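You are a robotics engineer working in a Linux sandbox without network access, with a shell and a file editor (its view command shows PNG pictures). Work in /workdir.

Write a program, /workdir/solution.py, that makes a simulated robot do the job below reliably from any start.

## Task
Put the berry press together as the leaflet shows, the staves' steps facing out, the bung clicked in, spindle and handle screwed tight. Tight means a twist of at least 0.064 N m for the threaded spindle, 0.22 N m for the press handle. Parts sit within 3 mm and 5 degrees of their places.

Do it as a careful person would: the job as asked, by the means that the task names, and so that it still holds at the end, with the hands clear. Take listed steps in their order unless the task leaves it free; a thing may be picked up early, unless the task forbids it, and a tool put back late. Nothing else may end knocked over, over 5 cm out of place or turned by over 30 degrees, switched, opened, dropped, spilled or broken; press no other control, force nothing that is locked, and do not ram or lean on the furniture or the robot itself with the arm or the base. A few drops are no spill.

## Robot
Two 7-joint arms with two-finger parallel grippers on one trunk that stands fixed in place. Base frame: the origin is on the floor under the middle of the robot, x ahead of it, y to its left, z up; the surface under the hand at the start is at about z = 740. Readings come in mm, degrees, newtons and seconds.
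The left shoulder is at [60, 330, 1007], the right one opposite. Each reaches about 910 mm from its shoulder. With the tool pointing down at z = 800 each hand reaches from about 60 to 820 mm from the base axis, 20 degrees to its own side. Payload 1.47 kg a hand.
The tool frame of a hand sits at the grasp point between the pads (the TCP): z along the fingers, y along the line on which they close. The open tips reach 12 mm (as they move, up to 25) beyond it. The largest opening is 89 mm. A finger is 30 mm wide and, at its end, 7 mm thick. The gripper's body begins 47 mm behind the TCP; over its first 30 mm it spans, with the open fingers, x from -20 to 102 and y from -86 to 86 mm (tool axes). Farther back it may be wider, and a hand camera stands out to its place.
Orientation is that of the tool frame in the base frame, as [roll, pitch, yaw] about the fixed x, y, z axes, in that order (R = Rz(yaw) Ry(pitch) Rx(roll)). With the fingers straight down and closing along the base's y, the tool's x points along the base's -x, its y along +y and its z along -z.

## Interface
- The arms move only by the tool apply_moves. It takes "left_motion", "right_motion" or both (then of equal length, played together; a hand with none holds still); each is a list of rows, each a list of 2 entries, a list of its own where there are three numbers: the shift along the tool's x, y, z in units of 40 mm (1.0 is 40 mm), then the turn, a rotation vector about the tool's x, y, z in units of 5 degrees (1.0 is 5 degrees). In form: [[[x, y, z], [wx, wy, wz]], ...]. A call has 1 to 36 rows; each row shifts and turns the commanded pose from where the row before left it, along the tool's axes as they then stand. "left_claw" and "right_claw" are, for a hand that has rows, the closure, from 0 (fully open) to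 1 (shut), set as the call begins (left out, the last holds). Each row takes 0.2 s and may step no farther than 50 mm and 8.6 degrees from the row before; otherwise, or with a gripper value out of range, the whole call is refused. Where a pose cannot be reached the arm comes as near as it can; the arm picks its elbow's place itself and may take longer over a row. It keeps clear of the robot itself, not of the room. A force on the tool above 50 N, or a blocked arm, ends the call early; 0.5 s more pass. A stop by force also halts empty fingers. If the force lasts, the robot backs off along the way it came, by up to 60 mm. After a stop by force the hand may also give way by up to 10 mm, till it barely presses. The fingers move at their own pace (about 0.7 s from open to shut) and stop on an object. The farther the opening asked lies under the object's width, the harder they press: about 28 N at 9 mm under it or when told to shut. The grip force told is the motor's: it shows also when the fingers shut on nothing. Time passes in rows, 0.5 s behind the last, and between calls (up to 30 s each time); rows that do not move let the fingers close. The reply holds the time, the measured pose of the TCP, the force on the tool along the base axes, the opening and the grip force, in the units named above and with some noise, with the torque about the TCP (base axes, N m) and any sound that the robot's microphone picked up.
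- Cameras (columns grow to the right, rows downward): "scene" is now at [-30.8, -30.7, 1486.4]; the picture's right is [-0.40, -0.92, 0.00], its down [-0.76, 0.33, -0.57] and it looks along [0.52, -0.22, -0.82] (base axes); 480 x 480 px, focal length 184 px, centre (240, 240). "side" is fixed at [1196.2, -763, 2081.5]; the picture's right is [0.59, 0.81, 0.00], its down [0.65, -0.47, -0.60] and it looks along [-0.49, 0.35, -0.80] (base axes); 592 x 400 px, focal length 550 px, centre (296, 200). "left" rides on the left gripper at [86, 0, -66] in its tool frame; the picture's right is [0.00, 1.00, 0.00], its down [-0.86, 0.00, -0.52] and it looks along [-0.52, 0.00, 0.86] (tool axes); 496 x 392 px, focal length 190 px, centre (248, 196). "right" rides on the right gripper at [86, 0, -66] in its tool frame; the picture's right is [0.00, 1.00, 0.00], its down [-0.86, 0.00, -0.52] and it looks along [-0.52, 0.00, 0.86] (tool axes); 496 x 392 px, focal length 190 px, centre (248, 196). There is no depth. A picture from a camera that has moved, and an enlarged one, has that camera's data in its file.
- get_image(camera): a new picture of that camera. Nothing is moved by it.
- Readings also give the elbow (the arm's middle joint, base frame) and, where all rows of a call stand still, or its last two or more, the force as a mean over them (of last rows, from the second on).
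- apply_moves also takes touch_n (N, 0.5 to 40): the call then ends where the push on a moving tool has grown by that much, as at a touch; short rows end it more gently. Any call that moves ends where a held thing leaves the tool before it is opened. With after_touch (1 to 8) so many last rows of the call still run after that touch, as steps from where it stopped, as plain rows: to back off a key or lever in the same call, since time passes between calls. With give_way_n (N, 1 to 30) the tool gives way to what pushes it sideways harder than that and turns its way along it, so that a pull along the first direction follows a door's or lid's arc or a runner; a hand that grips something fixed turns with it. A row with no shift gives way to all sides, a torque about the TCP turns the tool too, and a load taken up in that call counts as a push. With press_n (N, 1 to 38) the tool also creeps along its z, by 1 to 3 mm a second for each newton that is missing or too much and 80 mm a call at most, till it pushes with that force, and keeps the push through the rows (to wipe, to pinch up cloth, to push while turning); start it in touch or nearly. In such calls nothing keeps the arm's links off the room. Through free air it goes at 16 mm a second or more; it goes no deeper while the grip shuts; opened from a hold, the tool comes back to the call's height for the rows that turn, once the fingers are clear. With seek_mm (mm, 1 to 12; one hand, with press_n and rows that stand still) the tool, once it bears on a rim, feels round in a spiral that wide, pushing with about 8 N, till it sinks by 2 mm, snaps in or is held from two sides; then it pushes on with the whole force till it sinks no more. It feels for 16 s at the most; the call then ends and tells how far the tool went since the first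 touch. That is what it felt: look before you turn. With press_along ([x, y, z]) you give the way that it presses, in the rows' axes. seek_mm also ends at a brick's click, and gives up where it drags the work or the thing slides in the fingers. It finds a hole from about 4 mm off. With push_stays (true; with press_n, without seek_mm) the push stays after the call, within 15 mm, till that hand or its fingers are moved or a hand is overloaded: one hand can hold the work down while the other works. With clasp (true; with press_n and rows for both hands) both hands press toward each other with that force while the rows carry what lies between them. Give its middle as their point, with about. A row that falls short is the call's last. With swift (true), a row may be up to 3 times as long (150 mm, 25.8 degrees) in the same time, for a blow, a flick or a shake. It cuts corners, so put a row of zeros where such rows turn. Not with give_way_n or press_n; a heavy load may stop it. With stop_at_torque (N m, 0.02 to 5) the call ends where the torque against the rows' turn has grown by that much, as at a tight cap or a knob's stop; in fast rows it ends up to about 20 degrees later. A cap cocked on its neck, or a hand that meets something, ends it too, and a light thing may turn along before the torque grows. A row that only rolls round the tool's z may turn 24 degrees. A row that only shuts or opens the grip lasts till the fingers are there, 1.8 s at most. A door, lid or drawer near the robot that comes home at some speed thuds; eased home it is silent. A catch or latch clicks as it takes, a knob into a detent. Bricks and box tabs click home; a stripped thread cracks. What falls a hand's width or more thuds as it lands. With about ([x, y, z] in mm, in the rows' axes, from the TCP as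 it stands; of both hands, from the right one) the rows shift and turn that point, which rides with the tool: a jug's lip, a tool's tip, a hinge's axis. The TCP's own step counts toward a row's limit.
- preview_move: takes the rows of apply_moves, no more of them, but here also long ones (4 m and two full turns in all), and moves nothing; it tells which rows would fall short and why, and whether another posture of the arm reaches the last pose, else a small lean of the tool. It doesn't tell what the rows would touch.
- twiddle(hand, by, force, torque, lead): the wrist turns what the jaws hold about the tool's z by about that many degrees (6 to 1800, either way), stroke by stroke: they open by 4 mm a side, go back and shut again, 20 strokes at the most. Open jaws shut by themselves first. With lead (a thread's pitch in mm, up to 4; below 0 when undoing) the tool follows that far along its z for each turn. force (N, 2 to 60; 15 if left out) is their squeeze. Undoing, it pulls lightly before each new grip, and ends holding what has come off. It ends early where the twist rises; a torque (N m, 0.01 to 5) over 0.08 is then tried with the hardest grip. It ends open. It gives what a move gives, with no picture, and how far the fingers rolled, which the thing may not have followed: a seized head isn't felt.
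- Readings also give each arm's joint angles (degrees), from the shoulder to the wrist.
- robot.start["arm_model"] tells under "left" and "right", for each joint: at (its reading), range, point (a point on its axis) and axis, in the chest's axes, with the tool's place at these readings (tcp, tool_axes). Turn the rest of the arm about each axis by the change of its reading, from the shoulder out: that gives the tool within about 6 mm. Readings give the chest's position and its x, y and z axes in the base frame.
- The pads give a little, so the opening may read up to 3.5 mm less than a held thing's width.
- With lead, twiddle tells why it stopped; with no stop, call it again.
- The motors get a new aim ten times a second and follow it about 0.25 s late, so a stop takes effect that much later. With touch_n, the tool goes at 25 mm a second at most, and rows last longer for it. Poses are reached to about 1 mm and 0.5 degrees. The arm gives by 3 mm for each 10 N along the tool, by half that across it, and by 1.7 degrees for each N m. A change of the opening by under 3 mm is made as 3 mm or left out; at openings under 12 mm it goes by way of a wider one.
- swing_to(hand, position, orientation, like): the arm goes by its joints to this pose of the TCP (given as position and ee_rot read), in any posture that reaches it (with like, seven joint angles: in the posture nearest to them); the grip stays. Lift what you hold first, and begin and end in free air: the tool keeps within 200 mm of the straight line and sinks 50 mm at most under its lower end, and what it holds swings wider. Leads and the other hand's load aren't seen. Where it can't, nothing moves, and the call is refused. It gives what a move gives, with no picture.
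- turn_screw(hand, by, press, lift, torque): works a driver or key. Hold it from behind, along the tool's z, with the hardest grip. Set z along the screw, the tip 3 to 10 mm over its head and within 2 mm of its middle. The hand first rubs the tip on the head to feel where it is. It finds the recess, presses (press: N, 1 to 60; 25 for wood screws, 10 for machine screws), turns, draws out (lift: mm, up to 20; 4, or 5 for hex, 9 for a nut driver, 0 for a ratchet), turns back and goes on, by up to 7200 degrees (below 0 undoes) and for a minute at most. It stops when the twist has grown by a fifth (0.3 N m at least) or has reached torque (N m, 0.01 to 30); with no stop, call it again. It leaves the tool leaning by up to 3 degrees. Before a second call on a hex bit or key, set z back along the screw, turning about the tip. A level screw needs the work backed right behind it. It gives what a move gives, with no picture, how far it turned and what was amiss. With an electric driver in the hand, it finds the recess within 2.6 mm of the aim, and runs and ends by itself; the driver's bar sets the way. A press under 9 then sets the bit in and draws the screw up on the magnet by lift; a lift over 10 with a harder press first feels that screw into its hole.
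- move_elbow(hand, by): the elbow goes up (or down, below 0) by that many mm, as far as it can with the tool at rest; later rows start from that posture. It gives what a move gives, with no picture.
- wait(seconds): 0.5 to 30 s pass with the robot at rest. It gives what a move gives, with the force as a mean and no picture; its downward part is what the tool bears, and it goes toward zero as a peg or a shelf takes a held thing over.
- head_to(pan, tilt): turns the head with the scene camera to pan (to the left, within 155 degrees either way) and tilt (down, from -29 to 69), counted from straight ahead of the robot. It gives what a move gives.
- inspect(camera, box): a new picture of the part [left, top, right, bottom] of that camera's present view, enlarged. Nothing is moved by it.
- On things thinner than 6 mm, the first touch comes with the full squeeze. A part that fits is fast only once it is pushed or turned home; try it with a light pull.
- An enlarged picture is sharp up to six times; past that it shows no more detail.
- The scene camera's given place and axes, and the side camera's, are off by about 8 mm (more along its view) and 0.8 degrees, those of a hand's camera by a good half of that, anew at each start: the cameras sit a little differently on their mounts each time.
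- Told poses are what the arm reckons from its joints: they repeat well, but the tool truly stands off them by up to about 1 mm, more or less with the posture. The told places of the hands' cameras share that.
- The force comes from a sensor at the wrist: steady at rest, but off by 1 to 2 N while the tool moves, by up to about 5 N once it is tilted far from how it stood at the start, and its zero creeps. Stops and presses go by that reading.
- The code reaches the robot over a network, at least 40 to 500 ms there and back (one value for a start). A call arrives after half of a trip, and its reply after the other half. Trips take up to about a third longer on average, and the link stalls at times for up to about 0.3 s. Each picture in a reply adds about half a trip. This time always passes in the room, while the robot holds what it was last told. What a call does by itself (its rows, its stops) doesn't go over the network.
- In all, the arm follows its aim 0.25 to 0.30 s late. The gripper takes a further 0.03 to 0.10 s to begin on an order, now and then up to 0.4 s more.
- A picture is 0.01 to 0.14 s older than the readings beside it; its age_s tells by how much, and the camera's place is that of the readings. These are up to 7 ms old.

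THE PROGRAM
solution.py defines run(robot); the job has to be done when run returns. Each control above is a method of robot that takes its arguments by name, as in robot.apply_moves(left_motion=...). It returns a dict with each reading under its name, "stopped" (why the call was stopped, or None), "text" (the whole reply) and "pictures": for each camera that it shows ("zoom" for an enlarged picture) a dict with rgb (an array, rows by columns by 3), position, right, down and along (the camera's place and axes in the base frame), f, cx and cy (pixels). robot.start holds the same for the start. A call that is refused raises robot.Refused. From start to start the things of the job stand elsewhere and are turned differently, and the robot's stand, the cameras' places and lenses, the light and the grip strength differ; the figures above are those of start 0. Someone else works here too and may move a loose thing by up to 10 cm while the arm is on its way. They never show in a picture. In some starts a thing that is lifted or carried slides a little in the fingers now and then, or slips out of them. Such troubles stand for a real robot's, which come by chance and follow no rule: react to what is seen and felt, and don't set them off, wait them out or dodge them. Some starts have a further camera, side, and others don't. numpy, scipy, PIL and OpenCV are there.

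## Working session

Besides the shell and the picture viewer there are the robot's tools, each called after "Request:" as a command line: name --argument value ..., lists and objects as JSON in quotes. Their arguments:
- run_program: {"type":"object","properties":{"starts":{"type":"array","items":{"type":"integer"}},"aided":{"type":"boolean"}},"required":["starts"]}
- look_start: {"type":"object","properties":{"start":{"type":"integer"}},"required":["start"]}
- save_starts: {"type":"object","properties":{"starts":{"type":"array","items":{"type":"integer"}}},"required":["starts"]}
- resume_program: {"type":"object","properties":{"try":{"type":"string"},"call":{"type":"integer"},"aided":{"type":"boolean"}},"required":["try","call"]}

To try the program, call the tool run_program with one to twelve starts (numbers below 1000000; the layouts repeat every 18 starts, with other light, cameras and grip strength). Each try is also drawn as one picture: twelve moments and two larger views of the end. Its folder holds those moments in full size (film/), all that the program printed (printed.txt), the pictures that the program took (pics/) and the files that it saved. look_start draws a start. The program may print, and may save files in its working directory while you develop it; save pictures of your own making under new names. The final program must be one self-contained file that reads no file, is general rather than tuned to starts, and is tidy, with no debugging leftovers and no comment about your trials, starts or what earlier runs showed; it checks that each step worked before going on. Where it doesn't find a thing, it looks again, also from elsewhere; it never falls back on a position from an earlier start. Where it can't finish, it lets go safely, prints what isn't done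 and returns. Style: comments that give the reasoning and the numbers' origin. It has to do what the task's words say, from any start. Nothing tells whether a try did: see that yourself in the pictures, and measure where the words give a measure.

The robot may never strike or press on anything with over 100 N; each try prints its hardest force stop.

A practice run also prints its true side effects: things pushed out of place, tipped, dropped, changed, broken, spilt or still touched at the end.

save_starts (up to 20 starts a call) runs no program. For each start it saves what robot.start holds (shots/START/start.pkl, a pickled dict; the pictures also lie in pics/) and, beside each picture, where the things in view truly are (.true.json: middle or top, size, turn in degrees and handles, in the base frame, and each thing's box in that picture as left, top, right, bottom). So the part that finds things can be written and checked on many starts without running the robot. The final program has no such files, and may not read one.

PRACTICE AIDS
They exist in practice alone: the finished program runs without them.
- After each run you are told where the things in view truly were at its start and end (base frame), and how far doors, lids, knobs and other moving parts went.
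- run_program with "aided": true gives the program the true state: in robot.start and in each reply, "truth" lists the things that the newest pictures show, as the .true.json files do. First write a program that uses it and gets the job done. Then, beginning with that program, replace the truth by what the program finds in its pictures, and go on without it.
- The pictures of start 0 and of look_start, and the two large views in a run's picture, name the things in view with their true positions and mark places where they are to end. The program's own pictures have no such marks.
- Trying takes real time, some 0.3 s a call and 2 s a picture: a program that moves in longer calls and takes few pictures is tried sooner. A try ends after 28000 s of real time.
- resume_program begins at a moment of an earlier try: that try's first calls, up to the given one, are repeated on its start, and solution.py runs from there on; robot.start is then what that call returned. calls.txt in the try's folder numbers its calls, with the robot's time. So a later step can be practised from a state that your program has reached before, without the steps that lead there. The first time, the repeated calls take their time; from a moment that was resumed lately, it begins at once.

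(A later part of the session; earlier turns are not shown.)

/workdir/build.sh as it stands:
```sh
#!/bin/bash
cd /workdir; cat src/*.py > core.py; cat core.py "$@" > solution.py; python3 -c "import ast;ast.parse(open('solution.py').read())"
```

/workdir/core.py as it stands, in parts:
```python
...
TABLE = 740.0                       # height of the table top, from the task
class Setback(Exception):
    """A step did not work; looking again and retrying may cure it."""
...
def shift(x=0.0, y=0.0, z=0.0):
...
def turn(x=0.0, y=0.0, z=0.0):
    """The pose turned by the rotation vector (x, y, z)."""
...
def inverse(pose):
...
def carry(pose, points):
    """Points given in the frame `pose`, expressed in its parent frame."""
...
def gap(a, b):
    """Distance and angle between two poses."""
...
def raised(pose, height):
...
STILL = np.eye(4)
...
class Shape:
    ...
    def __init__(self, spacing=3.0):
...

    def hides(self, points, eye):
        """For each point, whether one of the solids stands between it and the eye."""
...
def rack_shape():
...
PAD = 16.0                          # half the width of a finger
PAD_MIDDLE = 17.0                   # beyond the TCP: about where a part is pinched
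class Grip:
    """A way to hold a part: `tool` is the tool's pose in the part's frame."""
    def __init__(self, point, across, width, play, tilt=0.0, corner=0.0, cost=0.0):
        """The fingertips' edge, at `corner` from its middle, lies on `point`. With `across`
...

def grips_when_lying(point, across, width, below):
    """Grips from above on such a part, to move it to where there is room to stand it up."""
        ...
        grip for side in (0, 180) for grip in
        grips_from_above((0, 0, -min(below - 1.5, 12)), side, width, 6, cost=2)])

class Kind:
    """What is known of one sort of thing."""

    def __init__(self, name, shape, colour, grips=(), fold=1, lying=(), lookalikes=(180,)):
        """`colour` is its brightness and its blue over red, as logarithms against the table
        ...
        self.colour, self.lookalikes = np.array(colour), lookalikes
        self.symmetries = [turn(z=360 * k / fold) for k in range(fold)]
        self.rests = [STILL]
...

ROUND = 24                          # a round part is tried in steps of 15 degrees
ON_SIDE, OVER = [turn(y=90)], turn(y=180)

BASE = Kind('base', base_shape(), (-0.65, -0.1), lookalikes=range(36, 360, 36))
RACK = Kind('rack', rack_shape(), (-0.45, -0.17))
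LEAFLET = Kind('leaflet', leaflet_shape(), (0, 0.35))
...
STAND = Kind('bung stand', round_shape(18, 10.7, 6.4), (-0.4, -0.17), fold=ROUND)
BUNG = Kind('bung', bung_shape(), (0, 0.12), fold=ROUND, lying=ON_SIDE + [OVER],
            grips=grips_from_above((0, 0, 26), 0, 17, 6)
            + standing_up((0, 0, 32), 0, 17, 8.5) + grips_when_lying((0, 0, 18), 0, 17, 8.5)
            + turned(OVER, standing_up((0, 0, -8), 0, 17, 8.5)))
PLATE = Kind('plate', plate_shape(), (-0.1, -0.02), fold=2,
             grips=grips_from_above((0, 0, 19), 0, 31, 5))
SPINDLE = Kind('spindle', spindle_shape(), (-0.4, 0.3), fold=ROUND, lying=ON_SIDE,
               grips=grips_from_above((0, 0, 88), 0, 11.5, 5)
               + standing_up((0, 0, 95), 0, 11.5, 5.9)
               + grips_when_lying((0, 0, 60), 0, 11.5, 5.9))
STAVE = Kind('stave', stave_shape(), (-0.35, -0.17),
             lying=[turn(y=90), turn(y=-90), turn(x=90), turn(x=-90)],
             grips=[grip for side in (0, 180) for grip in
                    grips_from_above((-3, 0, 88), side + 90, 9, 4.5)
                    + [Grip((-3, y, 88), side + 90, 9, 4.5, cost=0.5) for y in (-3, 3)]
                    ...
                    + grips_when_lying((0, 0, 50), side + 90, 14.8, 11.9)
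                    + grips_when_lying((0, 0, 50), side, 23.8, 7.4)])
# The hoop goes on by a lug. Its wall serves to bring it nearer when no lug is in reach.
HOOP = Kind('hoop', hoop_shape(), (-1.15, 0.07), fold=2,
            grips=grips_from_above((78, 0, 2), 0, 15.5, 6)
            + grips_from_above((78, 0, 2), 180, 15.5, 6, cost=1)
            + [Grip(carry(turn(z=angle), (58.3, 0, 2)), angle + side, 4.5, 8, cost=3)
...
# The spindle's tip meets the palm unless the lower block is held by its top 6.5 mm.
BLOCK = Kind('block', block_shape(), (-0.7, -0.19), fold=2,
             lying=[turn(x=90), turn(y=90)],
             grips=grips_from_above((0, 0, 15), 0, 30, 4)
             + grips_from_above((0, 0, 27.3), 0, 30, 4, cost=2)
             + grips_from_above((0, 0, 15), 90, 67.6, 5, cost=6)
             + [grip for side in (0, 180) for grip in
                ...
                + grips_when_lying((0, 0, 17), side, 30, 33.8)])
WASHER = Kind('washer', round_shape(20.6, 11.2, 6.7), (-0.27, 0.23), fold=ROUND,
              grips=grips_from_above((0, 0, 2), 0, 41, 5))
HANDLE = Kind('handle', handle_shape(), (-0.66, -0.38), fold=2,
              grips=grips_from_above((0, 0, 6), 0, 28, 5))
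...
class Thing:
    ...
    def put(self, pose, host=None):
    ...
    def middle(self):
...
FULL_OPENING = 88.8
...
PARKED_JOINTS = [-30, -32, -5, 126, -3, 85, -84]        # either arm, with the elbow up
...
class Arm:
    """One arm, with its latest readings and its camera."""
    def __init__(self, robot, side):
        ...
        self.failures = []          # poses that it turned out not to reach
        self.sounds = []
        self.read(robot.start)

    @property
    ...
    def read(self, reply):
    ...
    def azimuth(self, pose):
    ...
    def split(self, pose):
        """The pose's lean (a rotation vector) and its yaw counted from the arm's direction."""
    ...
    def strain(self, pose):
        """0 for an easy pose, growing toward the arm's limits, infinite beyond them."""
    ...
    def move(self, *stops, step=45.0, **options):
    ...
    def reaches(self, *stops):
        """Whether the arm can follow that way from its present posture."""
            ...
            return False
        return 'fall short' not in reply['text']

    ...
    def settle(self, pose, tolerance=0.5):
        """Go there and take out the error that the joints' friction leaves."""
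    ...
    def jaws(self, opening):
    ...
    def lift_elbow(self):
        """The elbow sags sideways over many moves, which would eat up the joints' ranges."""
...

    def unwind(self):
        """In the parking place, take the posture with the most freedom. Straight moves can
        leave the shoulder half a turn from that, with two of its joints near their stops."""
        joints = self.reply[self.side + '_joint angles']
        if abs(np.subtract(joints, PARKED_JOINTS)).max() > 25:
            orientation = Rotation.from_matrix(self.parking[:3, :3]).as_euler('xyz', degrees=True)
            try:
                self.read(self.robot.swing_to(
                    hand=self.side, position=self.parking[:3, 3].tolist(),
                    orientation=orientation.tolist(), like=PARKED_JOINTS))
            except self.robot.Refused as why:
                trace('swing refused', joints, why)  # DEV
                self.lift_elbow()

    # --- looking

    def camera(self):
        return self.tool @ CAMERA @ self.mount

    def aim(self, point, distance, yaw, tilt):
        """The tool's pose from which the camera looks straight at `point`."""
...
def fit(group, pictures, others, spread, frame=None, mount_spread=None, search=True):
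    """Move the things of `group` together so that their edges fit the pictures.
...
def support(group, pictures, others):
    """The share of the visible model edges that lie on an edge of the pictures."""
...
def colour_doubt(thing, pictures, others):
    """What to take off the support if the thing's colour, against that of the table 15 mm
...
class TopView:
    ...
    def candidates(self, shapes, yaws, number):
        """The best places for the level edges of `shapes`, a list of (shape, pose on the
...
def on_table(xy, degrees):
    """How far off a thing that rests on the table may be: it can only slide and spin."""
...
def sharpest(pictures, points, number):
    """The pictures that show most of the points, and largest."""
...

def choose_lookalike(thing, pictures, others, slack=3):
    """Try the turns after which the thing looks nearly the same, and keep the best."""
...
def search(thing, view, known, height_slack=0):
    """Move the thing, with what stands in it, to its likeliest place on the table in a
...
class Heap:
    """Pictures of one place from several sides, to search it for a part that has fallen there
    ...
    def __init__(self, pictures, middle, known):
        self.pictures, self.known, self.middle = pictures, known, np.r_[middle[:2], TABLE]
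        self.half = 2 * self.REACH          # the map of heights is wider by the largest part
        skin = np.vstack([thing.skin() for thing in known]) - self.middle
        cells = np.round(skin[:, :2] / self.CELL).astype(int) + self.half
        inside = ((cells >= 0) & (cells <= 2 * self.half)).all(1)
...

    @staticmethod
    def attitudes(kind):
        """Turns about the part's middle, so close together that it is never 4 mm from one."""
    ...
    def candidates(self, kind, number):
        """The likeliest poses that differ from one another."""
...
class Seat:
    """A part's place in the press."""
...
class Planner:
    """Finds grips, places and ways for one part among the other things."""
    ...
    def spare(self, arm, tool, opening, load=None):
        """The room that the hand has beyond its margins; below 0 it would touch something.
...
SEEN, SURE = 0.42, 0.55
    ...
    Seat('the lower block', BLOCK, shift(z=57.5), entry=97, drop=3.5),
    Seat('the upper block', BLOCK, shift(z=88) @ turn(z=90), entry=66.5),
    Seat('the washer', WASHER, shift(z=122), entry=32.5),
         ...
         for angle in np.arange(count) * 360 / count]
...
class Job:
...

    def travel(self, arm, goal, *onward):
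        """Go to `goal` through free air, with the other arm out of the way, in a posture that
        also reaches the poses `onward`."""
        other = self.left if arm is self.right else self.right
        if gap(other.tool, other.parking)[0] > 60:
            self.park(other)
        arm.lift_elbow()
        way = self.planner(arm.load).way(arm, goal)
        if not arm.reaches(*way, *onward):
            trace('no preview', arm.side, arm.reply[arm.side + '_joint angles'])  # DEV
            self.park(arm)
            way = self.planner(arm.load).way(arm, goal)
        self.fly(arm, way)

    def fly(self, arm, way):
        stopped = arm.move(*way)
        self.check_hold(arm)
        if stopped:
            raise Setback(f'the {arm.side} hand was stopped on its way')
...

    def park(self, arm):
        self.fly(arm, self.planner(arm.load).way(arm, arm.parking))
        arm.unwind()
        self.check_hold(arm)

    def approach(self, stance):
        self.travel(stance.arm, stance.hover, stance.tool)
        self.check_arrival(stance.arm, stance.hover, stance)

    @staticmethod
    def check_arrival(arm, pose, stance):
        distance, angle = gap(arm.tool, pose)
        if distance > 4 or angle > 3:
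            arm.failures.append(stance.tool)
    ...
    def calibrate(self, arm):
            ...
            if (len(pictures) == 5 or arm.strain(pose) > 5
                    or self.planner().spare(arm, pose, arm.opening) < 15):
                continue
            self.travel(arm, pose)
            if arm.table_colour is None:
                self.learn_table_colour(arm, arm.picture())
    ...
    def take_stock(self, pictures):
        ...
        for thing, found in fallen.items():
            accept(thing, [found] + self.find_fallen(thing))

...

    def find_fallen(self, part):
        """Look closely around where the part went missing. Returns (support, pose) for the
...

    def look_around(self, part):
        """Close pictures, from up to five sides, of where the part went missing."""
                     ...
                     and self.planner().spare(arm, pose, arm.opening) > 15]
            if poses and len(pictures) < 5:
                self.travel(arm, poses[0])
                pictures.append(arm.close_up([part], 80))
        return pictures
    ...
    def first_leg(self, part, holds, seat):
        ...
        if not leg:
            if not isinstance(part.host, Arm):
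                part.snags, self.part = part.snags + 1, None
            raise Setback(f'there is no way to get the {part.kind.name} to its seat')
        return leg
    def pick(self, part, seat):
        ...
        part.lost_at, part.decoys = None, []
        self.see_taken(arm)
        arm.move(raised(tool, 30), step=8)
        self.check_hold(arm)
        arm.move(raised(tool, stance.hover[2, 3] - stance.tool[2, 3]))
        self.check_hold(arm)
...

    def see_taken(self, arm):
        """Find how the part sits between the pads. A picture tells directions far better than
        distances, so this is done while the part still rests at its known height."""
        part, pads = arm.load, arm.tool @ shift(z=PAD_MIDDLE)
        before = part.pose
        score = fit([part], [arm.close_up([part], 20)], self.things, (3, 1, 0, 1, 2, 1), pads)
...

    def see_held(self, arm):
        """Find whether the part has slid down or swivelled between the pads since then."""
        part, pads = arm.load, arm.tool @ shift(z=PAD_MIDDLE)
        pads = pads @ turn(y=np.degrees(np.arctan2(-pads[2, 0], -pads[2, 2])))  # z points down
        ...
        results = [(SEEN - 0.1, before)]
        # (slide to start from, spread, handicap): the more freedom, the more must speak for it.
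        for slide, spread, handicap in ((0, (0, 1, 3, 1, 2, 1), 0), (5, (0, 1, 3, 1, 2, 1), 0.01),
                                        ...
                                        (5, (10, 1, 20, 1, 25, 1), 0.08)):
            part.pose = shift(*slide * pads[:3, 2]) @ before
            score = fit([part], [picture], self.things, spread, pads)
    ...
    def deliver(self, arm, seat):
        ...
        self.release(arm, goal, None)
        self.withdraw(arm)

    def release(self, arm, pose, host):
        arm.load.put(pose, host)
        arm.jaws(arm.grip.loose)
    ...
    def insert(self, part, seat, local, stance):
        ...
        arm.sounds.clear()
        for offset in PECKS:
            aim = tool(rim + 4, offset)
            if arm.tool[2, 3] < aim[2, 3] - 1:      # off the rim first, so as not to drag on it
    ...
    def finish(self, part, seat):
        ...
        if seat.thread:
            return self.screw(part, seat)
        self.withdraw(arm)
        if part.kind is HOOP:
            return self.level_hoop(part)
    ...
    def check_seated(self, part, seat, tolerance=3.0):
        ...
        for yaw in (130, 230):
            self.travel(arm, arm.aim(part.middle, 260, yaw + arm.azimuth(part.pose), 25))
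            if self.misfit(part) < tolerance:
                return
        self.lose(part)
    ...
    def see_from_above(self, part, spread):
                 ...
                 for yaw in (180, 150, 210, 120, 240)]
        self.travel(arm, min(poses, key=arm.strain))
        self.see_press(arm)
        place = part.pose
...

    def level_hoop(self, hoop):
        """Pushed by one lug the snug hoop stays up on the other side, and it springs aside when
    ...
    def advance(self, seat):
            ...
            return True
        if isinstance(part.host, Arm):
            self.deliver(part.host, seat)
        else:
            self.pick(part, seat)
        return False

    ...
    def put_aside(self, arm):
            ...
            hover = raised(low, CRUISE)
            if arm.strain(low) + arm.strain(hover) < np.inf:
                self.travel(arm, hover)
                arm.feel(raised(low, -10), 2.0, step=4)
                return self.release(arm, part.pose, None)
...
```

```bash
cd /workdir; grep -h "find bung" runs/026_*/log.txt | sed 's/  */ /g' | cut -c1-150; cat dev/mkresume.py; cat dev/mock.py | head -120
```

```text
 [17] find bung stand [0.0, 0.82] [ 304.66 -134.05 745.35] [0. 0. 1.] [0.99 0.1 0. ]
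 [17] find bung [0.0, 0.64] [335.89 -76.6 748.55] [-0.37 0.93 0. ] [-0. 0. -1.]
 [17] find bung stand [0.0, 0.79] [ 303.04 -133.54 745.35] [0. 0. 1.] [0.99 0.11 0. ]
 [17] find bung [0.0, 0.64] [ 381.03 -384.79 748.55] [ 0.71 -0.71 0. ] [ 0. -0. -1.]
 [17] find bung stand [0.0, 0.74] [ 405.03 -133.8 745.35] [0. 0. 1.] [ 0.99 -0.15 0. ]
 [17] find bung [0.0, 0.42] [332.46 -50.3 748.55] [-0.93 -0.36 0. ] [-0. -0. -1.]
 [17] find bung stand [0.0, 0.76] [ 354.68 -133.37 745.35] [0. 0. 1.] [ 0.99 -0.12 0. ]
 [17] find bung [0.0, 0.53] [ 349.51 -224.25 748.55] [-0.95 0.32 0. ] [-0. 0. -1.]
 [17] find bung stand [0.0, 0.78] [353.52 -35.23 745.35] [0. 0. 1.] [ 1. -0.09 0. ]
 [17] find bung [0.0, 0.55] [284.24 32.37 748.55] [-0.9 -0.44 0. ] [-0. -0. -1.]
 [17] find bung stand [0.0, 0.79] [ 354.68 -183.52 745.35] [0. 0. 1.] [ 1. -0.07 0. ]
 [17] find bung [0.0, 0.75] [464.45 -6.85 748.55] [-0.61 0.79 0. ] [-0. 0. -1.]
 [17] find bung stand [0.0, 0.82] [453.86 -35.01 745.35] [0. 0. 1.] [1. 0.02 0. ]
 [17] find bung [0.0, 0.63] [ 400.72 -149.46 748.55] [ 0.79 -0.62 0. ] [ 0. -0. -1.]
 [17] find bung stand [0.0, 0.85] [354.04 -34.96 745.35] [0. 0. 1.] [ 0.99 -0.11 0. ]
 [17] find bung [0.0, 0.62] [ 324.42 -153.4 748.55] [ 0.2 -0.98 0. ] [ 0. -0. -1.]
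 [17] find bung stand [0.0, 0.75] [354.96 -84.44 745.35] [0. 0. 1.] [1. 0.01 0. ]
 [17] find bung [0.0, 0.56] [292.08 -74.07 748.55] [ 0.79 -0.61 0. ] [ 0. -0. -1.]
 [17] find bung stand [0.0, 0.86] [403.78 -34.92 745.35] [0. 0. 1.] [ 1. -0.09 0. ]
 [17] find bung [0.0, 0.54] [414.95 65.95 748.55] [ 0.94 -0.33 0. ] [ 0. -0. -1.]
 [44] find bung [0.32, 0.53, 0.54, 0.51, 0.45] [345.58 83.9 749.1 ] [1. 0.01 0.04] [ 0.04 -0.03 -1. ]
 [17] find bung stand [0.0, 0.72] [ 305. -183.04 745.35] [0. 0. 1.] [ 1. -0.1 0. ]
 [17] find bung [0.0, 0.61] [334.09 97.99 748.55] [-0.94 0.34 0. ] [-0. 0. -1.]
 [17] find bung stand [0.0, 0.79] [304.28 -86.03 745.35] [0. 0. 1.] [1. 0.01 0. ]
 [17] find bung [0.0, 0.62] [374.34 -9.46 748.55] [ 0.98 -0.22 0. ] [ 0. -0. -1.]
"""mkresume.py run pic seat [script.py]: solution.py that goes on from that picture's call"""
import sys,pickle,re,subprocess,numpy as np
run,pic,seat=sys.argv[1],int(sys.argv[2]),int(sys.argv[3])
R=pickle.load(open('/workdir/runs/%s/shots.pkl'%run,'rb'))['raw'];r=R[pic]
calls=[int(l.split()[0]) for l in open('/workdir/runs/%s/calls.txt'%run) if re.search('inspect|get_image',l)]
mounts={s:([x['mount'] for x in R[:pic+1] if x['side']==s] or [None])[-1] for s in('left','right')}
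tables={s:([x['table'] for x in R[:pic+1] if x['side']==s] or [None])[-1] for s in('left','right')}
L=lambda a:None if a is None else np.array(a).tolist()
state=dict(things=[(n,L(p),h) for n,p,h in r['things']],mounts={k:L(v) for k,v in mounts.items()},tables={k:L(v) for k,v in tables.items()},side=r['side'],seat=seat,
  whole={s:None for s in('left','right')})
st=pickle.load(open('/workdir/shots/0/start.pkl','rb'))
import json,glob
for s in 'left','right':
    j=json.load(open('/workdir/runs/%s/pics/000_%s.json'%(run,s)));state['whole'][s]={k:j[k] for k in('f','cx','cy')}
src='STATE=%r\n'%state+'''
_j2=Job.__init__
def _restore(job,robot):
    robot.start.setdefault('pictures',{})
    for s,w in STATE['whole'].items(): robot.start['pictures'][s]=dict(w,rgb=np.zeros((392,496,3)))
    _j2(job,robot)
    pool=[job.base,job.leaflet]+job.inventory;got=[]
    for t in pool: t.put(STILL)
    for n,p,h in STATE['things']:
        t=next(t for t in pool if t.kind.name==n and t not in job.things);t.put(np.array(p));job.things.append(t);got.append((t,h))
    for t,h in got:
        if h=='hand':
            a=getattr(job,STATE['side']);t.put(t.pose,a);a.grasp=a.opening;job.part=t
            a.grip=min(t.kind.grips,key=lambda g:min(gap(t.pose@s@g.tool,a.tool)[0]+gap(t.pose@s@g.tool,a.tool)[1] for s in t.kind.symmetries))
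        elif h: t.put(t.pose,next(x for x in pool if x.kind.name==h))
    for s in 'left','right':
        a=getattr(job,s)
        if STATE['mounts'][s]: a.mount=np.array(STATE['mounts'][s]);a.table_colour=np.array(STATE['tables'][s]);a.calibrated=True
    b=job.base.pose[:2,3];job.area=(b+(-249,-643),(915,b[1]+643));job.bearings=True
    job.get_bearings=lambda:(script(job),True)[1]
Job.__init__=_restore
del SEATS[:STATE['seat']]
def script(job): pass
'''
open('/tmp/state.py','w').write(src)
subprocess.run(['/workdir/build.sh','dev/rec.py','/tmp/state.py']+sys.argv[4:]+['dev/main_dev.py'])
print('resume try',run,'call',calls[pic])
"""kinematic smoke test of the job flow (no vision, no physics)"""
from off import *
import os
class Refused(Exception): pass
class Pic:
    def __init__(s,arm): s.arm=arm;s.camera=arm.camera()
class Robot:
    Refused=Refused
    def __init__(s,n):
        s.start=pickle.load(open('/workdir/shots/%d/start.pkl'%n,'rb'));s.st={k:v for k,v in s.start.items() if k!='pictures'};s.calls=0;s.t=0;s.pull=0
    def apply_moves(s,**o):
        s.calls+=1;s.st['stopped']=None;s.st['text']=''
        for side in('left','right'):
            rows=o.get(side+'_motion')
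            if not rows: continue
            assert len(rows)<=36
            arm=getattr(s.job,side);T=arm.tool
            for a,b in rows:
                assert np.linalg.norm(a)*40<=50 and np.linalg.norm(b)*5<=8.6,(a,b)
                T=T@shift(*np.array(a)*40)@turn(*np.array(b)*5)
                if arm.strain(T)==np.inf and np.linalg.norm(arm.wrist(T))>648: print('   UNREACH',side,T[:3,3],arm.split(T))
                sp=s.job.planner(arm.load or s.job.part).spare(arm,T,arm.opening) if os.environ.get('C') else 0
                if sp<-1: print('   COLL',side,T[:3,3],sp)
            s.t+=0.5+0.2*len(rows)
            if o.get('touch_n') in (1.5,2.0,2.5): T=raised(T,{1.5:4,2.0:5,2.5:2}[o['touch_n']])
            s.st[side+'_position']=T[:3,3].tolist();s.st[side+'_ee_rot']=Rotation.from_matrix(T[:3,:3]).as_euler('xyz',degrees=True).tolist()
            j=list(s.st[side+'_joint angles']);j[6]=(arm.split(T)[1]-180)*arm.sign;s.st[side+'_joint angles']=j;s.st[side+'_elbow']=[0,0,2000]
            s.st[side+'_force']=[0,0,-5 if s.pull==1 else 0];s.pull-=1
            if 'stop_at_torque' in o: s.pull=1
            elif 'press_n' in o and o['press_n']>20: s.st['text']='heard: snap'
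            c=o.get(side+'_claw')
            if c is not None:
                f=sys._getframe();g=None
                while f:
                    if f.f_code.co_name=='pick': g=f.f_locals['grip']
                    f=f.f_back
                s.st[side+'_gripper_width']=g.width if c==1 and g else 88.8*(1-c)
        s.st['time']=s.t
        return dict(s.st)
    def preview_move(s,**o): s.calls+=1;return dict(text='every row is in reach')
    def move_elbow(s,**o): return dict(s.st)
    def swing_to(s,hand,**o):
        s.st[hand+'_joint angles']=list(o['like']);j=s.st[hand+'_joint angles'];arm=getattr(s.job,hand);j[6]=(arm.split(arm.tool)[1]-180)*arm.sign;return dict(s.st)
    def twiddle(s,**o):
        p=s.job.part;home=41.5 if p.kind is SPINDLE else 133.2
        s.st['right_position']=list(np.array(s.st['right_position'])-(0,0,p.local[2,3]-home))
        s.st['text']='stopped: the twist at the wrist rose to the torque asked for';return dict(s.st)
core.fit=lambda *a,**k:0.8
core.Arm.picture=lambda s,box=None:Pic(s)
core.Job.calibrate=lambda s,a:None
core.choose_lookalike=lambda *a:0.8
def bearings(job):
    K={k.name:k for k in (BASE,RACK,LEAFLET,HOLDER,STAND,BUNG,PLATE,SPINDLE,STAVE,HOOP,BLOCK,WASHER,HANDLE)}
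    job.robot.job=job;job.right.calibrated=True;job.bearings=False
    for arm in job.left,job.right: arm.move(raised(arm.tool, HIGH - arm.tool[2, 3]))
    job.things=[Thing(K[name],pose) for name,pose in pickle.load(open('/workdir/dev/det%d.pkl'%n,'rb'))[1]]
    job.base=job.things[0];b=job.base.pose[:2,3];job.area=(b+(-249,-643),(915,b[1]+643));job.base.pose[2,3]=740
    return True
core.Job.get_bearings=bearings
if not os.environ.get('V'): core.trace=lambda *a:None
for n in map(int,sys.argv[1:]):
    r=Robot(n);t0=time.time();core.run(r);print('start',n,'calls',r.calls,'time',round(r.t),'cpu',round(time.time()-t0))
```

```bash
cd /workdir && rm -rf dev/src_028 && cp -r src dev/src_028 && cd dev && cat > e30.py <<'EOF'
from ed import *
# --- A: lookalikes as motions in the thing's own frame
sub(A,'''    def hides(self, points, eye):''','''    def contains(self, points, depth):
        """Whether any of the points lies that deep in one of the solids."""
        return any(((points @ planes[:, :3].T + planes[:, 3]).max(1) < -depth).any()
                   for _, planes in self.solids)

    def hides(self, points, eye):''')
cut(B,'''    def __init__(self, name, shape, colour, grips=(), fold=1''','''        self.symmetries =''','''    def __init__(self, name, shape, colour, grips=(), fold=1, lying=(), lookalikes=(),
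                 reversible=False):
        """`colour` is its brightness and its blue over red, as logarithms against the table
        around it. It looks the same `fold` times in a turn about z, and nearly so after the
        motions in `lookalikes`, given in its own frame. `lying` lists the rotations, besides
        upright, in which it can rest. If `reversible`, it serves as well upside down."""
        self.name, self.shape, self.grips, self.fold = name, shape, list(grips), fold
        self.colour, self.lookalikes, self.reversible = np.array(colour), lookalikes, reversible
''')
sub(B,'''ROUND = 24  ''','''def end_over_end(length):
    return shift(z=length) @ turn(y=180)


ROUND = 24  ''')
sub(B,'''ON_SIDE, OVER = [turn(y=90)], turn(y=180)
''','''ON_SIDE, OVER, ABOUT = [turn(y=90)], turn(y=180), turn(z=180)
''')
sub(B,'''lookalikes=range(36, 360, 36))''','''lookalikes=[turn(z=36 * k) for k in range(1, 10)])''')
sub(B,'''RACK = Kind('rack', rack_shape(), (-0.45, -0.17))''','''# Shifted by whole slots, the rack still lays most of its staves on staves.
RACK = Kind('rack', rack_shape(), (-0.45, -0.17),
            lookalikes=[ABOUT] + [shift(x, y) @ way for way in (STILL, ABOUT) for x, y in (
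                (50, 0), (-50, 0), (0, 54), (0, -54), (0, 108), (0, -108))])''')
sub(B,'''fold=ROUND, lying=ON_SIDE + [OVER],
''','''fold=ROUND, lying=ON_SIDE + [OVER],
            lookalikes=[end_over_end(36)],
''')
sub(B,'''fold=ROUND, lying=ON_SIDE,
''','''fold=ROUND, lying=ON_SIDE,
               lookalikes=[end_over_end(113)],
''')
sub(B,'''turn(x=90), turn(x=-90)],
''','''turn(x=90), turn(x=-90)],
             lookalikes=[ABOUT, end_over_end(104.6), end_over_end(104.6) @ ABOUT],
''')
sub(B,'''                    + grips_when_lying((0, 0, 50), side, 23.8, 7.4)])''','''                    + grips_when_lying((0, 0, 50), side, 23.8, 7.4)
                    # Shallow ones, for a stave that lies on or against something.
                    + [grip for z in (25, 50, 70) for grip in
                       grips_when_lying((0, 0, z), side + 90, 14.8, 3, cost=4)
                       + grips_when_lying((0, 0, z), side, 23.8, 3, cost=4)]])''')
sub(B,'''def grips_when_lying(point, across, width, below):''','''def grips_when_lying(point, across, width, below, cost=2.0):''')
sub(B,'''side, width, 6, cost=2)])''','''side, width, 6, cost)])''')
sub(B,'''(-1.15, 0.07), fold=2,''','''(-1.15, 0.07), fold=2, reversible=True,''')
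sub(B,'''(-0.7, -0.19), fold=2,''','''(-0.7, -0.19), fold=2, reversible=True,''')
sub(B,'''(-0.27, 0.23), fold=ROUND,''','''(-0.27, 0.23), fold=ROUND, reversible=True,''')
sub(B,'''(-0.66, -0.38), fold=2,''','''(-0.66, -0.38), fold=2, reversible=True,''')
cut(D,'''def choose_lookalike(''','''    trace('lookalike\'''','''def choose_lookalike(thing, pictures, others, slack=3):
    """Try the poses in which the thing looks nearly the same, and keep the best."""
    start, results = thing.pose, []
    for motion in (STILL, *thing.kind.lookalikes):
        if start[2, 2] > 0.9 > motion[2, 2]:    # what stands is not tried on its head
            continue
        thing.pose = start @ motion
        score = fit([thing] + thing.riders, pictures, others, on_table(slack, 3), search=slack > 1)
        results.append((score - 0.03 * (motion is not STILL), thing.pose))  # a tie changes nothing
''')
sub(D,'''            results.append((score - colour_doubt(thing, pictures, known), thing.pose))
    score, thing.pose = max(results, key=lambda result: result[0])
    if thing.kind.fold == 1 or thing.pose[2, 2] < 0.5:
        choose_lookalike(thing, sharpest(view.pictures, thing.skin(), 4), known)
    return score
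''','''            score -= colour_doubt(thing, pictures, known) + overlap_doubt(thing, known)
            results.append((score, thing.pose))
    score, thing.pose = max(results, key=lambda result: result[0])
    if kind.lookalikes:
        pictures = sharpest(view.pictures, thing.skin(), 6 if large else 4)
        before = support(group, pictures, known)
        score += max(choose_lookalike(thing, pictures, known) - before, 0)
    return score
''')
sub(D,'''class TopView:''','''def overlap_doubt(thing, others):
    """What to take off the support if the thing would stick in another, whose edges then
    pass for its own. 3 mm are allowed for the errors of both; the leaflet's are larger."""
    skin = thing.skin()
    return 0.3 * any(other.kind.shape.contains(carry(inverse(other.pose), skin), 3)
                     for other in others if other.kind is not LEAFLET)


class TopView:''')
sub(D,'''        for k in range(count):      # a sunflower's''','''        for k in range(count // 2 + 3 if kind.reversible else count):   # a sunflower's''')
sub(D,'''        skin = np.vstack([thing.skin() for thing in known]) - self.middle
''','''        # The leaflet overhangs; a part that leans on it has its foot on the table.
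        skin = np.vstack([thing.skin() for thing in known if thing.kind is not LEAFLET])
        skin -= self.middle
''')
sub(D,"self.pictures, self.known, self.middle = pictures, known, np.r_[middle[:2], TABLE]","self.pictures, self.middle = pictures, np.r_[middle[:2], TABLE]")

# --- H: wider search for what fell
cut(F,'''    def find_fallen(self, part):''','''    def look_around(''','''    def find_fallen(self, part, wide):
        """Search for a part that may be in a seat or lean on something: in close pictures of
        where it went missing, then, as it can bounce far, in the `wide` ones all around that.
        Returns a list of (support, pose)."""
        results, close = [], self.look_around(part)
        for host, pose in part.haunts:
            for height in (0, 8, 16):   # it may have stuck on its way in
                results.append(self.judge(part, raised(host.pose @ pose, height), close or wide,
                                          (3, 3, 4, 4, 4, 4), 0.02))
        if len(close) > 1:
            results.append(self.find_on_table(part, close))
            results += self.search_heap(part, close, part.lost_at)
        reach = Heap.CELL * Heap.REACH
        tile = np.mgrid[-reach:reach:7j, -reach:reach:7j, 40:41].reshape(3, -1).T
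        things = cKDTree(self.planner().points[:, :2])
        for step in sorted(2 * reach * np.mgrid[-1:2, -1:2].reshape(2, -1).T, key=np.linalg.norm):
            if max(score for score, _ in results + [(0, None)]) > SURE + 0.05:
                break
            place = np.r_[part.lost_at[:2] + step, TABLE]
            pictures = sharpest(wide, place + tile, 4)
            if len(pictures) > 1 and things.query(place[:2])[0] < 1.5 * reach:
                results += self.search_heap(part, pictures, place)
        return results

    def judge(self, part, pose, pictures, spread, handicap):
        """Fit the part near `pose`. Returns (support less all doubts, pose)."""
        part.pose = pose
        score = fit([part], pictures, self.things, spread)
        if any(np.linalg.norm(part.middle - decoy) < 8 for decoy in part.decoys):
            score = 0
        return score - colour_doubt(part, pictures, self.things) - handicap, part.pose

    def search_heap(self, part, pictures, place):
        heap, results = Heap(pictures, place, self.things), []
        for pose in heap.candidates(part.kind, 30):
            # With all six freedoms chance fits get better too, hence the handicap.
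            score, _ = self.judge(part, pose, pictures, (4, 4, 4, 6, 6, 6), 0.05)
            results.append((score - overlap_doubt(part, self.things), part.pose))
        score, part.pose = max(results, key=lambda result: result[0])
        score += max(-support([part], pictures, self.things)
                     + choose_lookalike(part, pictures, self.things, 2), 0)
        clearance = heap.clearance(part)
        trace('fallen', place, score, part.middle, part.pose[:3, 2], clearance)  # DEV
        return [(score, raised(part.pose, -clearance * (abs(clearance) < 3)))]

''')
sub(F,"accept(thing, [found] + self.find_fallen(thing))","accept(thing, [found] + self.find_fallen(thing, pictures))")

# --- B
sub(F,'''        self.see_taken(arm)
''','')
cut(F,'''    def see_taken(self, arm):''','''        part, pads = arm.load, arm.tool @ shift(z=PAD_MIDDLE)
        pads = pads @''','''    def see_held(self, arm):
        """Find whether the part has slid down or swivelled between the pads on the way."""
''')
cut(F,'''        # (slide to start from''','''            part.pose = shift(*slide''','''        # The more freedom a guess has, the more must speak for it; most of all with the
        # spindle, whose two long edges fit any lean nearly as well.
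        doubt = 0.08 if part.kind is SPINDLE else 0.03
        guesses = [(slide, (0, 1, 3, 0, 0, 0), slide / 500) for slide in (0, 5, 10)]
        guesses += [(5, (0, 1, 8, 0, 30, 0), doubt), (5, (10, 1, 20, 0, 25, 0), doubt + 0.05)]
        for slide, spread, handicap in guesses:
''')

# --- C
cut(F,'''    def travel(self, arm, goal, *onward):''','''    def fly(''','''    def travel(self, arm, goal, *onward):
        """Go to `goal` through free air, with the other arm out of the way, in a posture that
        also reaches the poses `onward`. Returns whether the arm can do that."""
        other = self.left if arm is self.right else self.right
        if gap(other.tool, other.parking)[0] > 60:
            self.park(other)
        arm.lift_elbow()
        for parked in False, True:
            if parked:
                self.park(arm)
            way = self.planner(arm.load).way(arm, goal)
            if arm.reaches(*way, *onward):
                self.fly(arm, way)
                return True
            trace('no preview', parked, arm.side, arm.reply[arm.side + '_joint angles'], goal[:3, 3], *arm.split(goal), arm.why)  # DEV
        return False

''')
sub(C,'''        return 'fall short' not in reply['text']''','''        self.why = re.findall('.*fall short.*', reply['text'])  # DEV
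        return 'fall short' not in reply['text']''')
sub(C,'''        self.sounds = []
''','''        self.sounds = []
        self.why = ''  # DEV
''')
cut(F,'''    def park(self, arm):''','''    @staticmethod
    def check_arrival''','''    def park(self, arm):
        way = self.planner(arm.load).way(arm, arm.parking)
        # Where the straight way is barred, the hand only rises and then swings there.
        self.fly(arm, way if arm.reaches(*way) else way[:1])
        if not arm.unwind():
            self.fly(arm, self.planner(arm.load).way(arm, arm.parking))
        self.check_hold(arm)

    def approach(self, stance):
        self.travel(stance.arm, stance.hover, stance.tool)
        self.check_arrival(stance.arm, stance.hover, stance)

''')
cut(C,'''    def unwind(self):''','''    # --- looking''','''    def unwind(self):
        """Take the parking place in the posture with the most freedom. Straight moves can leave
        the shoulder half a turn from that, with two of its joints near their stops."""
        joints = self.reply[self.side + '_joint angles']
        if (gap(self.tool, self.parking)[0] > 60
                or abs(np.subtract(joints, PARKED_JOINTS)).max() > 25):
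            orientation = Rotation.from_matrix(self.parking[:3, :3]).as_euler('xyz', degrees=True)
            try:
                self.read(self.robot.swing_to(
                    hand=self.side, position=self.parking[:3, 3].tolist(),
                    orientation=orientation.tolist(), like=PARKED_JOINTS))
                trace('swung', joints, self.reply['stopped'])  # DEV
            except self.robot.Refused:
                trace('swing refused', joints)  # DEV
                self.lift_elbow()
        return gap(self.tool, self.parking)[0] < 60

''')
sub(F,'''                    or self.planner().spare(arm, pose, arm.opening) < 15):
                continue
            self.travel(arm, pose)
''','''                    or self.planner().spare(arm, pose, arm.opening) < 15
                    or not self.travel(arm, pose)):
                continue
''')
sub(F,'''            if poses and len(pictures) < 5:
                self.travel(arm, poses[0])
''','''            if poses and len(pictures) < 5 and self.travel(arm, poses[0]):
''')
sub(F,'''            self.travel(arm, arm.aim(part.middle, 260, yaw + arm.azimuth(part.pose), 25))
            if self.misfit(part) < tolerance:
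''','''            pose = arm.aim(part.middle, 260, yaw + arm.azimuth(part.pose), 25)
            if self.travel(arm, pose) and self.misfit(part) < tolerance:
''')
sub(F,'''        self.travel(arm, min(poses, key=arm.strain))
''','''        if not any(self.travel(arm, pose) for pose in sorted(poses, key=arm.strain)):
            raise Setback('the camera cannot get over the press')
''')
sub(F,'''            if arm.strain(low) + arm.strain(hover) < np.inf:
                self.travel(arm, hover)
''','''            if (self.planner(part).spare(arm, low, arm.opening) > 0
                    and arm.strain(low) < np.inf and self.travel(arm, hover, low)):
''')
# --- D
sub(F,'''                    self.withdraw(arm)
                if not isinstance(why, Awkward):''','''                    self.withdraw(arm)
                    if not arm.load:
                        arm.jaws(FULL_OPENING)      # out of the camera's view
                if not isinstance(why, Awkward):''')
# --- E
sub(F,'''            if not isinstance(part.host, Arm):
                part.snags, self.part = part.snags + 1, None
''','''            if isinstance(part.host, Arm):
                self.put_aside(part.host)
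            else:
                part.snags, self.part = part.snags + 1, None
''')
# --- F
sub(F,"        for offset in PECKS:\n","        # A thread is wide at its mouth, and each try to start it tugs at the parts around.\n        for offset in PECKS[:7] if seat.thread else PECKS:\n")
sub(F,'''            return self.screw(part, seat)
''','''            self.screw(part, seat)
            return part.kind is SPINDLE and self.square_plate()
''')
sub(F,'''    def level_hoop(self, hoop):''','''    def square_plate(self):
        """The spindle can drag the plate round. Jaws that shut on its cleat turn it back."""
        arm, plate = self.right, next(part for part in self.base.riders if part.kind is PLATE)
        for _ in range(3):
            seen = self.see_from_above(plate, (3, 3, 0, 0, 0, 30))
            if gap(seen, plate.pose)[1] < 2.5 and gap(seen, plate.pose)[0] < 2.5:
                return
            # The hand leans away from the spindle. Each degree moves the cleat's end by 0.6 mm.
            play = 6 + 0.7 * gap(seen, plate.pose)[1]
            stance = self.reach_for(plate, [Grip((x, 0, 20), 0, 31, play, tilt, np.sign(x) * PAD)
                                            for x, tilt in ((22, -35), (-22, 35))], None)
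            self.descend(arm, stance.tool, stance)
            arm.settle(stance.tool)
            arm.jaws(0)
            arm.jaws(stance.grip.loose)
            self.withdraw(arm)
        raise Setback('the plate does not stay square')

    def level_hoop(self, hoop):''')
sub(F,'''        arm.move(raised(tool, 30), step=8)
        self.check_hold(arm)
''','''        f0 = arm.force  # DEV
        arm.move(raised(tool, 30), step=8)
        trace('lifted', part.kind.name, arm.force - f0, arm.force)  # DEV
        self.check_hold(arm)
''')
sub(F,'''    Seat('the upper block', BLOCK, shift(z=88) @ turn(z=90), entry=66.5),''','''    # Tightening the handle can drag this one along by up to 4 degrees, so it starts 1.5 back.
    Seat('the upper block', BLOCK, shift(z=88) @ turn(z=91.5), entry=66.5),''')
EOF
python3 e30.py && cd .. && ./build.sh && grep -h "insert\|=====" runs/026_*/log.txt | awk '/=====/{if(n)print name,n; name=$3" "$4; n=0} /insert/{n++} END{print name,n}' | grep "spindle\|handle" | sort | uniq -c
```

```text
      9 the handle 1
     10 the spindle 1
      1 the spindle 8
```

```bash
cd /workdir/dev && cat > e31.py <<'EOF'
from ed import *
cut(F,'''            stance = self.reach_for(plate, [Grip((x, 0, 20)''','''            self.descend(arm, stance.tool, stance)
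            arm.settle(stance.tool)
            arm.jaws(0)
            arm.jaws(stance''','''            stance = self.reach_for(plate, [Grip((30, 0, 18.5), 180, 31, play, -35, PAD)], None)
''')
EOF
python3 e31.py; cd ..; ./build.sh; cd dev; cat > t_sq.py <<'EOF'
from off import *
import mockarm
EOF
cat > t_sq.py <<'EOF'
from off import *
class R: pass
for run in sorted(glob.glob('/workdir/runs/026_*')):
    L=Lazy(run);r=R();r.start=pickle.load(open('/workdir/shots/0/start.pkl','rb'));arm=Arm(r,'right')
    i=[k for k,x in enumerate(L.raw) if any(n=='spindle' and h=='base' for n,p,h in x['things'])]
    if not i: continue
    T=L.things(i[0]);plate=next(t for t in T if t.kind is PLATE);P=Planner(T,AREA,plate)
    out=[]
    for play in (8,18):
        s=P.stance(arm,Grip((30, 0, 18.5), 180, 31, play, -35, PAD),plate.pose,30)
        out.append(s and (round(s.cost,1),round(P.spare(arm,s.tool,s.grip.loose),1)))
    print(run[-3:],T[0].pose[:2,3],out)
EOF
python3 t_sq.py; grep -n "find rack\|lookalike rack" ../runs/026_start225/log.txt | head
```

```text
216 [ 455.32 -248.92] [(np.float64(2.5), np.float64(2.0)), (np.float64(1.8), np.float64(3.1))]
217 [ 454.23 -249.9 ] [(np.float64(2.5), np.float64(2.0)), (np.float64(1.8), np.float64(3.1))]
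218 [ 555.33 -250.48] [(np.float64(2.4), np.float64(2.0)), (np.float64(1.8), np.float64(3.0))]
219 [ 505.26 -249.57] [(np.float64(2.5), np.float64(2.0)), (np.float64(1.8), np.float64(3.1))]
220 [ 504.16 -149.64] [(np.float64(2.4), np.float64(2.0)), (np.float64(1.7), np.float64(3.0))]
221 [ 505.63 -300.25] [(np.float64(2.5), np.float64(2.0)), (np.float64(1.8), np.float64(3.1))]
222 [ 604.36 -149.88] [(np.float64(2.6), np.float64(2.0)), (np.float64(1.9), np.float64(3.1))]
224 [ 505.25 -198.86] [(np.float64(2.4), np.float64(2.0)), (np.float64(1.8), np.float64(3.0))]
225 [ 554.68 -149.06] [(np.float64(2.4), np.float64(2.0)), (np.float64(1.7), np.float64(3.0))]
226 [ 455.77 -299.55] [(np.float64(2.4), np.float64(2.0)), (np.float64(1.8), np.float64(3.1))]
227 [ 454.87 -200.31] [(np.float64(2.5), np.float64(2.0)), (np.float64(1.9), np.float64(3.1))]
12:    [17] lookalike rack [0.76, 0.55]
13:    [17] find rack [0.0, 0.74] [626.49 204.73 753.9 ] [0. 0. 1.] [-0.99 -0.17  0.  ]
353:    [234] lookalike rack [0.85, 0.82]
354:    [234] find rack [0.1, 0.84] [380.04 185.55 753.9 ] [0. 0. 1.] [-0.88  0.47  0.  ]
```

```bash
cd /workdir/dev && cat >> off.py <<'EOF'
class NoRobot:
    def __init__(s): s.start=pickle.load(open('/workdir/shots/0/start.pkl','rb'))
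def make_job(L,i,only_base=False):
    job=Job(NoRobot());r=L.raw[i]
    pool=[job.base,job.leaflet]+job.inventory;got=[]
    if only_base:
        job.base.pose=r['things'][0][1];job.things=[job.base]
    else:
        for t in pool: t.put(STILL)
        for n,p,h in r['things']:
            t=next(t for t in pool if t.kind.name==n and t not in job.things);t.put(np.array(p));job.things.append(t);got.append((t,h))
        for t,h in got:
            if h and h!='hand': t.put(t.pose,next(x for x in pool if x.kind.name==h))
    b=job.base.pose[:2,3];job.area=(b+(-249,-643),(915,b[1]+643));job.bearings=True
    return job
EOF
cat > t_stock.py <<'EOF'
from off import *
import re
core.trace=lambda *a:None
for run in sys.argv[1:]:
    L=Lazy(run);log=open(run+'/log.txt').read();last=int(re.search(r'\[(\d+)\] find rack',log).group(1))
    P=[L[i] for i in range(last-11,last+1)];L[last+1]
    job=make_job(L,last+1,True);t0=time.time();job.take_stock(P)
    T=truth(num(run));errs=[]
    for t in job.things:
        c=[x for x in T if t.kind.name in x['name']]
        if c and t.kind.name not in('base','bung','spindle holder'): errs.append((t.kind.name[:3],round(float(min(np.linalg.norm((t.middle-x['centre'])[:2]) for x in c)),1)))
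    old=L.things(last+1)
    d=[(t.kind.name,round(float(min(np.linalg.norm(t.middle-o.middle) for o in old if o.kind is t.kind)),1)) for t in job.things]
    print(run[-3:],len(job.things),'cpu',round(time.time()-t0),'err>4',[e for e in errs if e[1]>4],'changed',[x for x in d if x[1]>3],flush=True)
EOF
ls ../shots; (OMP_NUM_THREADS=1 python3 t_stock.py ../runs/026_start22[2-7] & OMP_NUM_THREADS=1 python3 t_stock.py ../runs/026_start21[6-9] ../runs/026_start22[01]; wait)
```

```text
0
1
10
11
12
13
14
15
16
17
2
3
4
5
6
7
8
9
222 23 cpu 48 err>4 [] changed []
216 23 cpu 52 err>4 [] changed []
223 23 cpu 51 err>4 [] changed []
217 23 cpu 53 err>4 [] changed [('leaflet', 3.4)]
224 23 cpu 50 err>4 [] changed []
218 23 cpu 48 err>4 [] changed []
225 23 cpu 49 err>4 [] changed [('leaflet', 3.5), ('rack', 54.0), ('stave', 54.0), ('stave', 54.0)]
219 23 cpu 51 err>4 [] changed []
226 23 cpu 52 err>4 [] changed []
220 23 cpu 50 err>4 [] changed [('bung stand', 3.1), ('bung', 5.5)]
227 23 cpu 51 err>4 [] changed []
221 23 cpu 50 err>4 [] changed []
```

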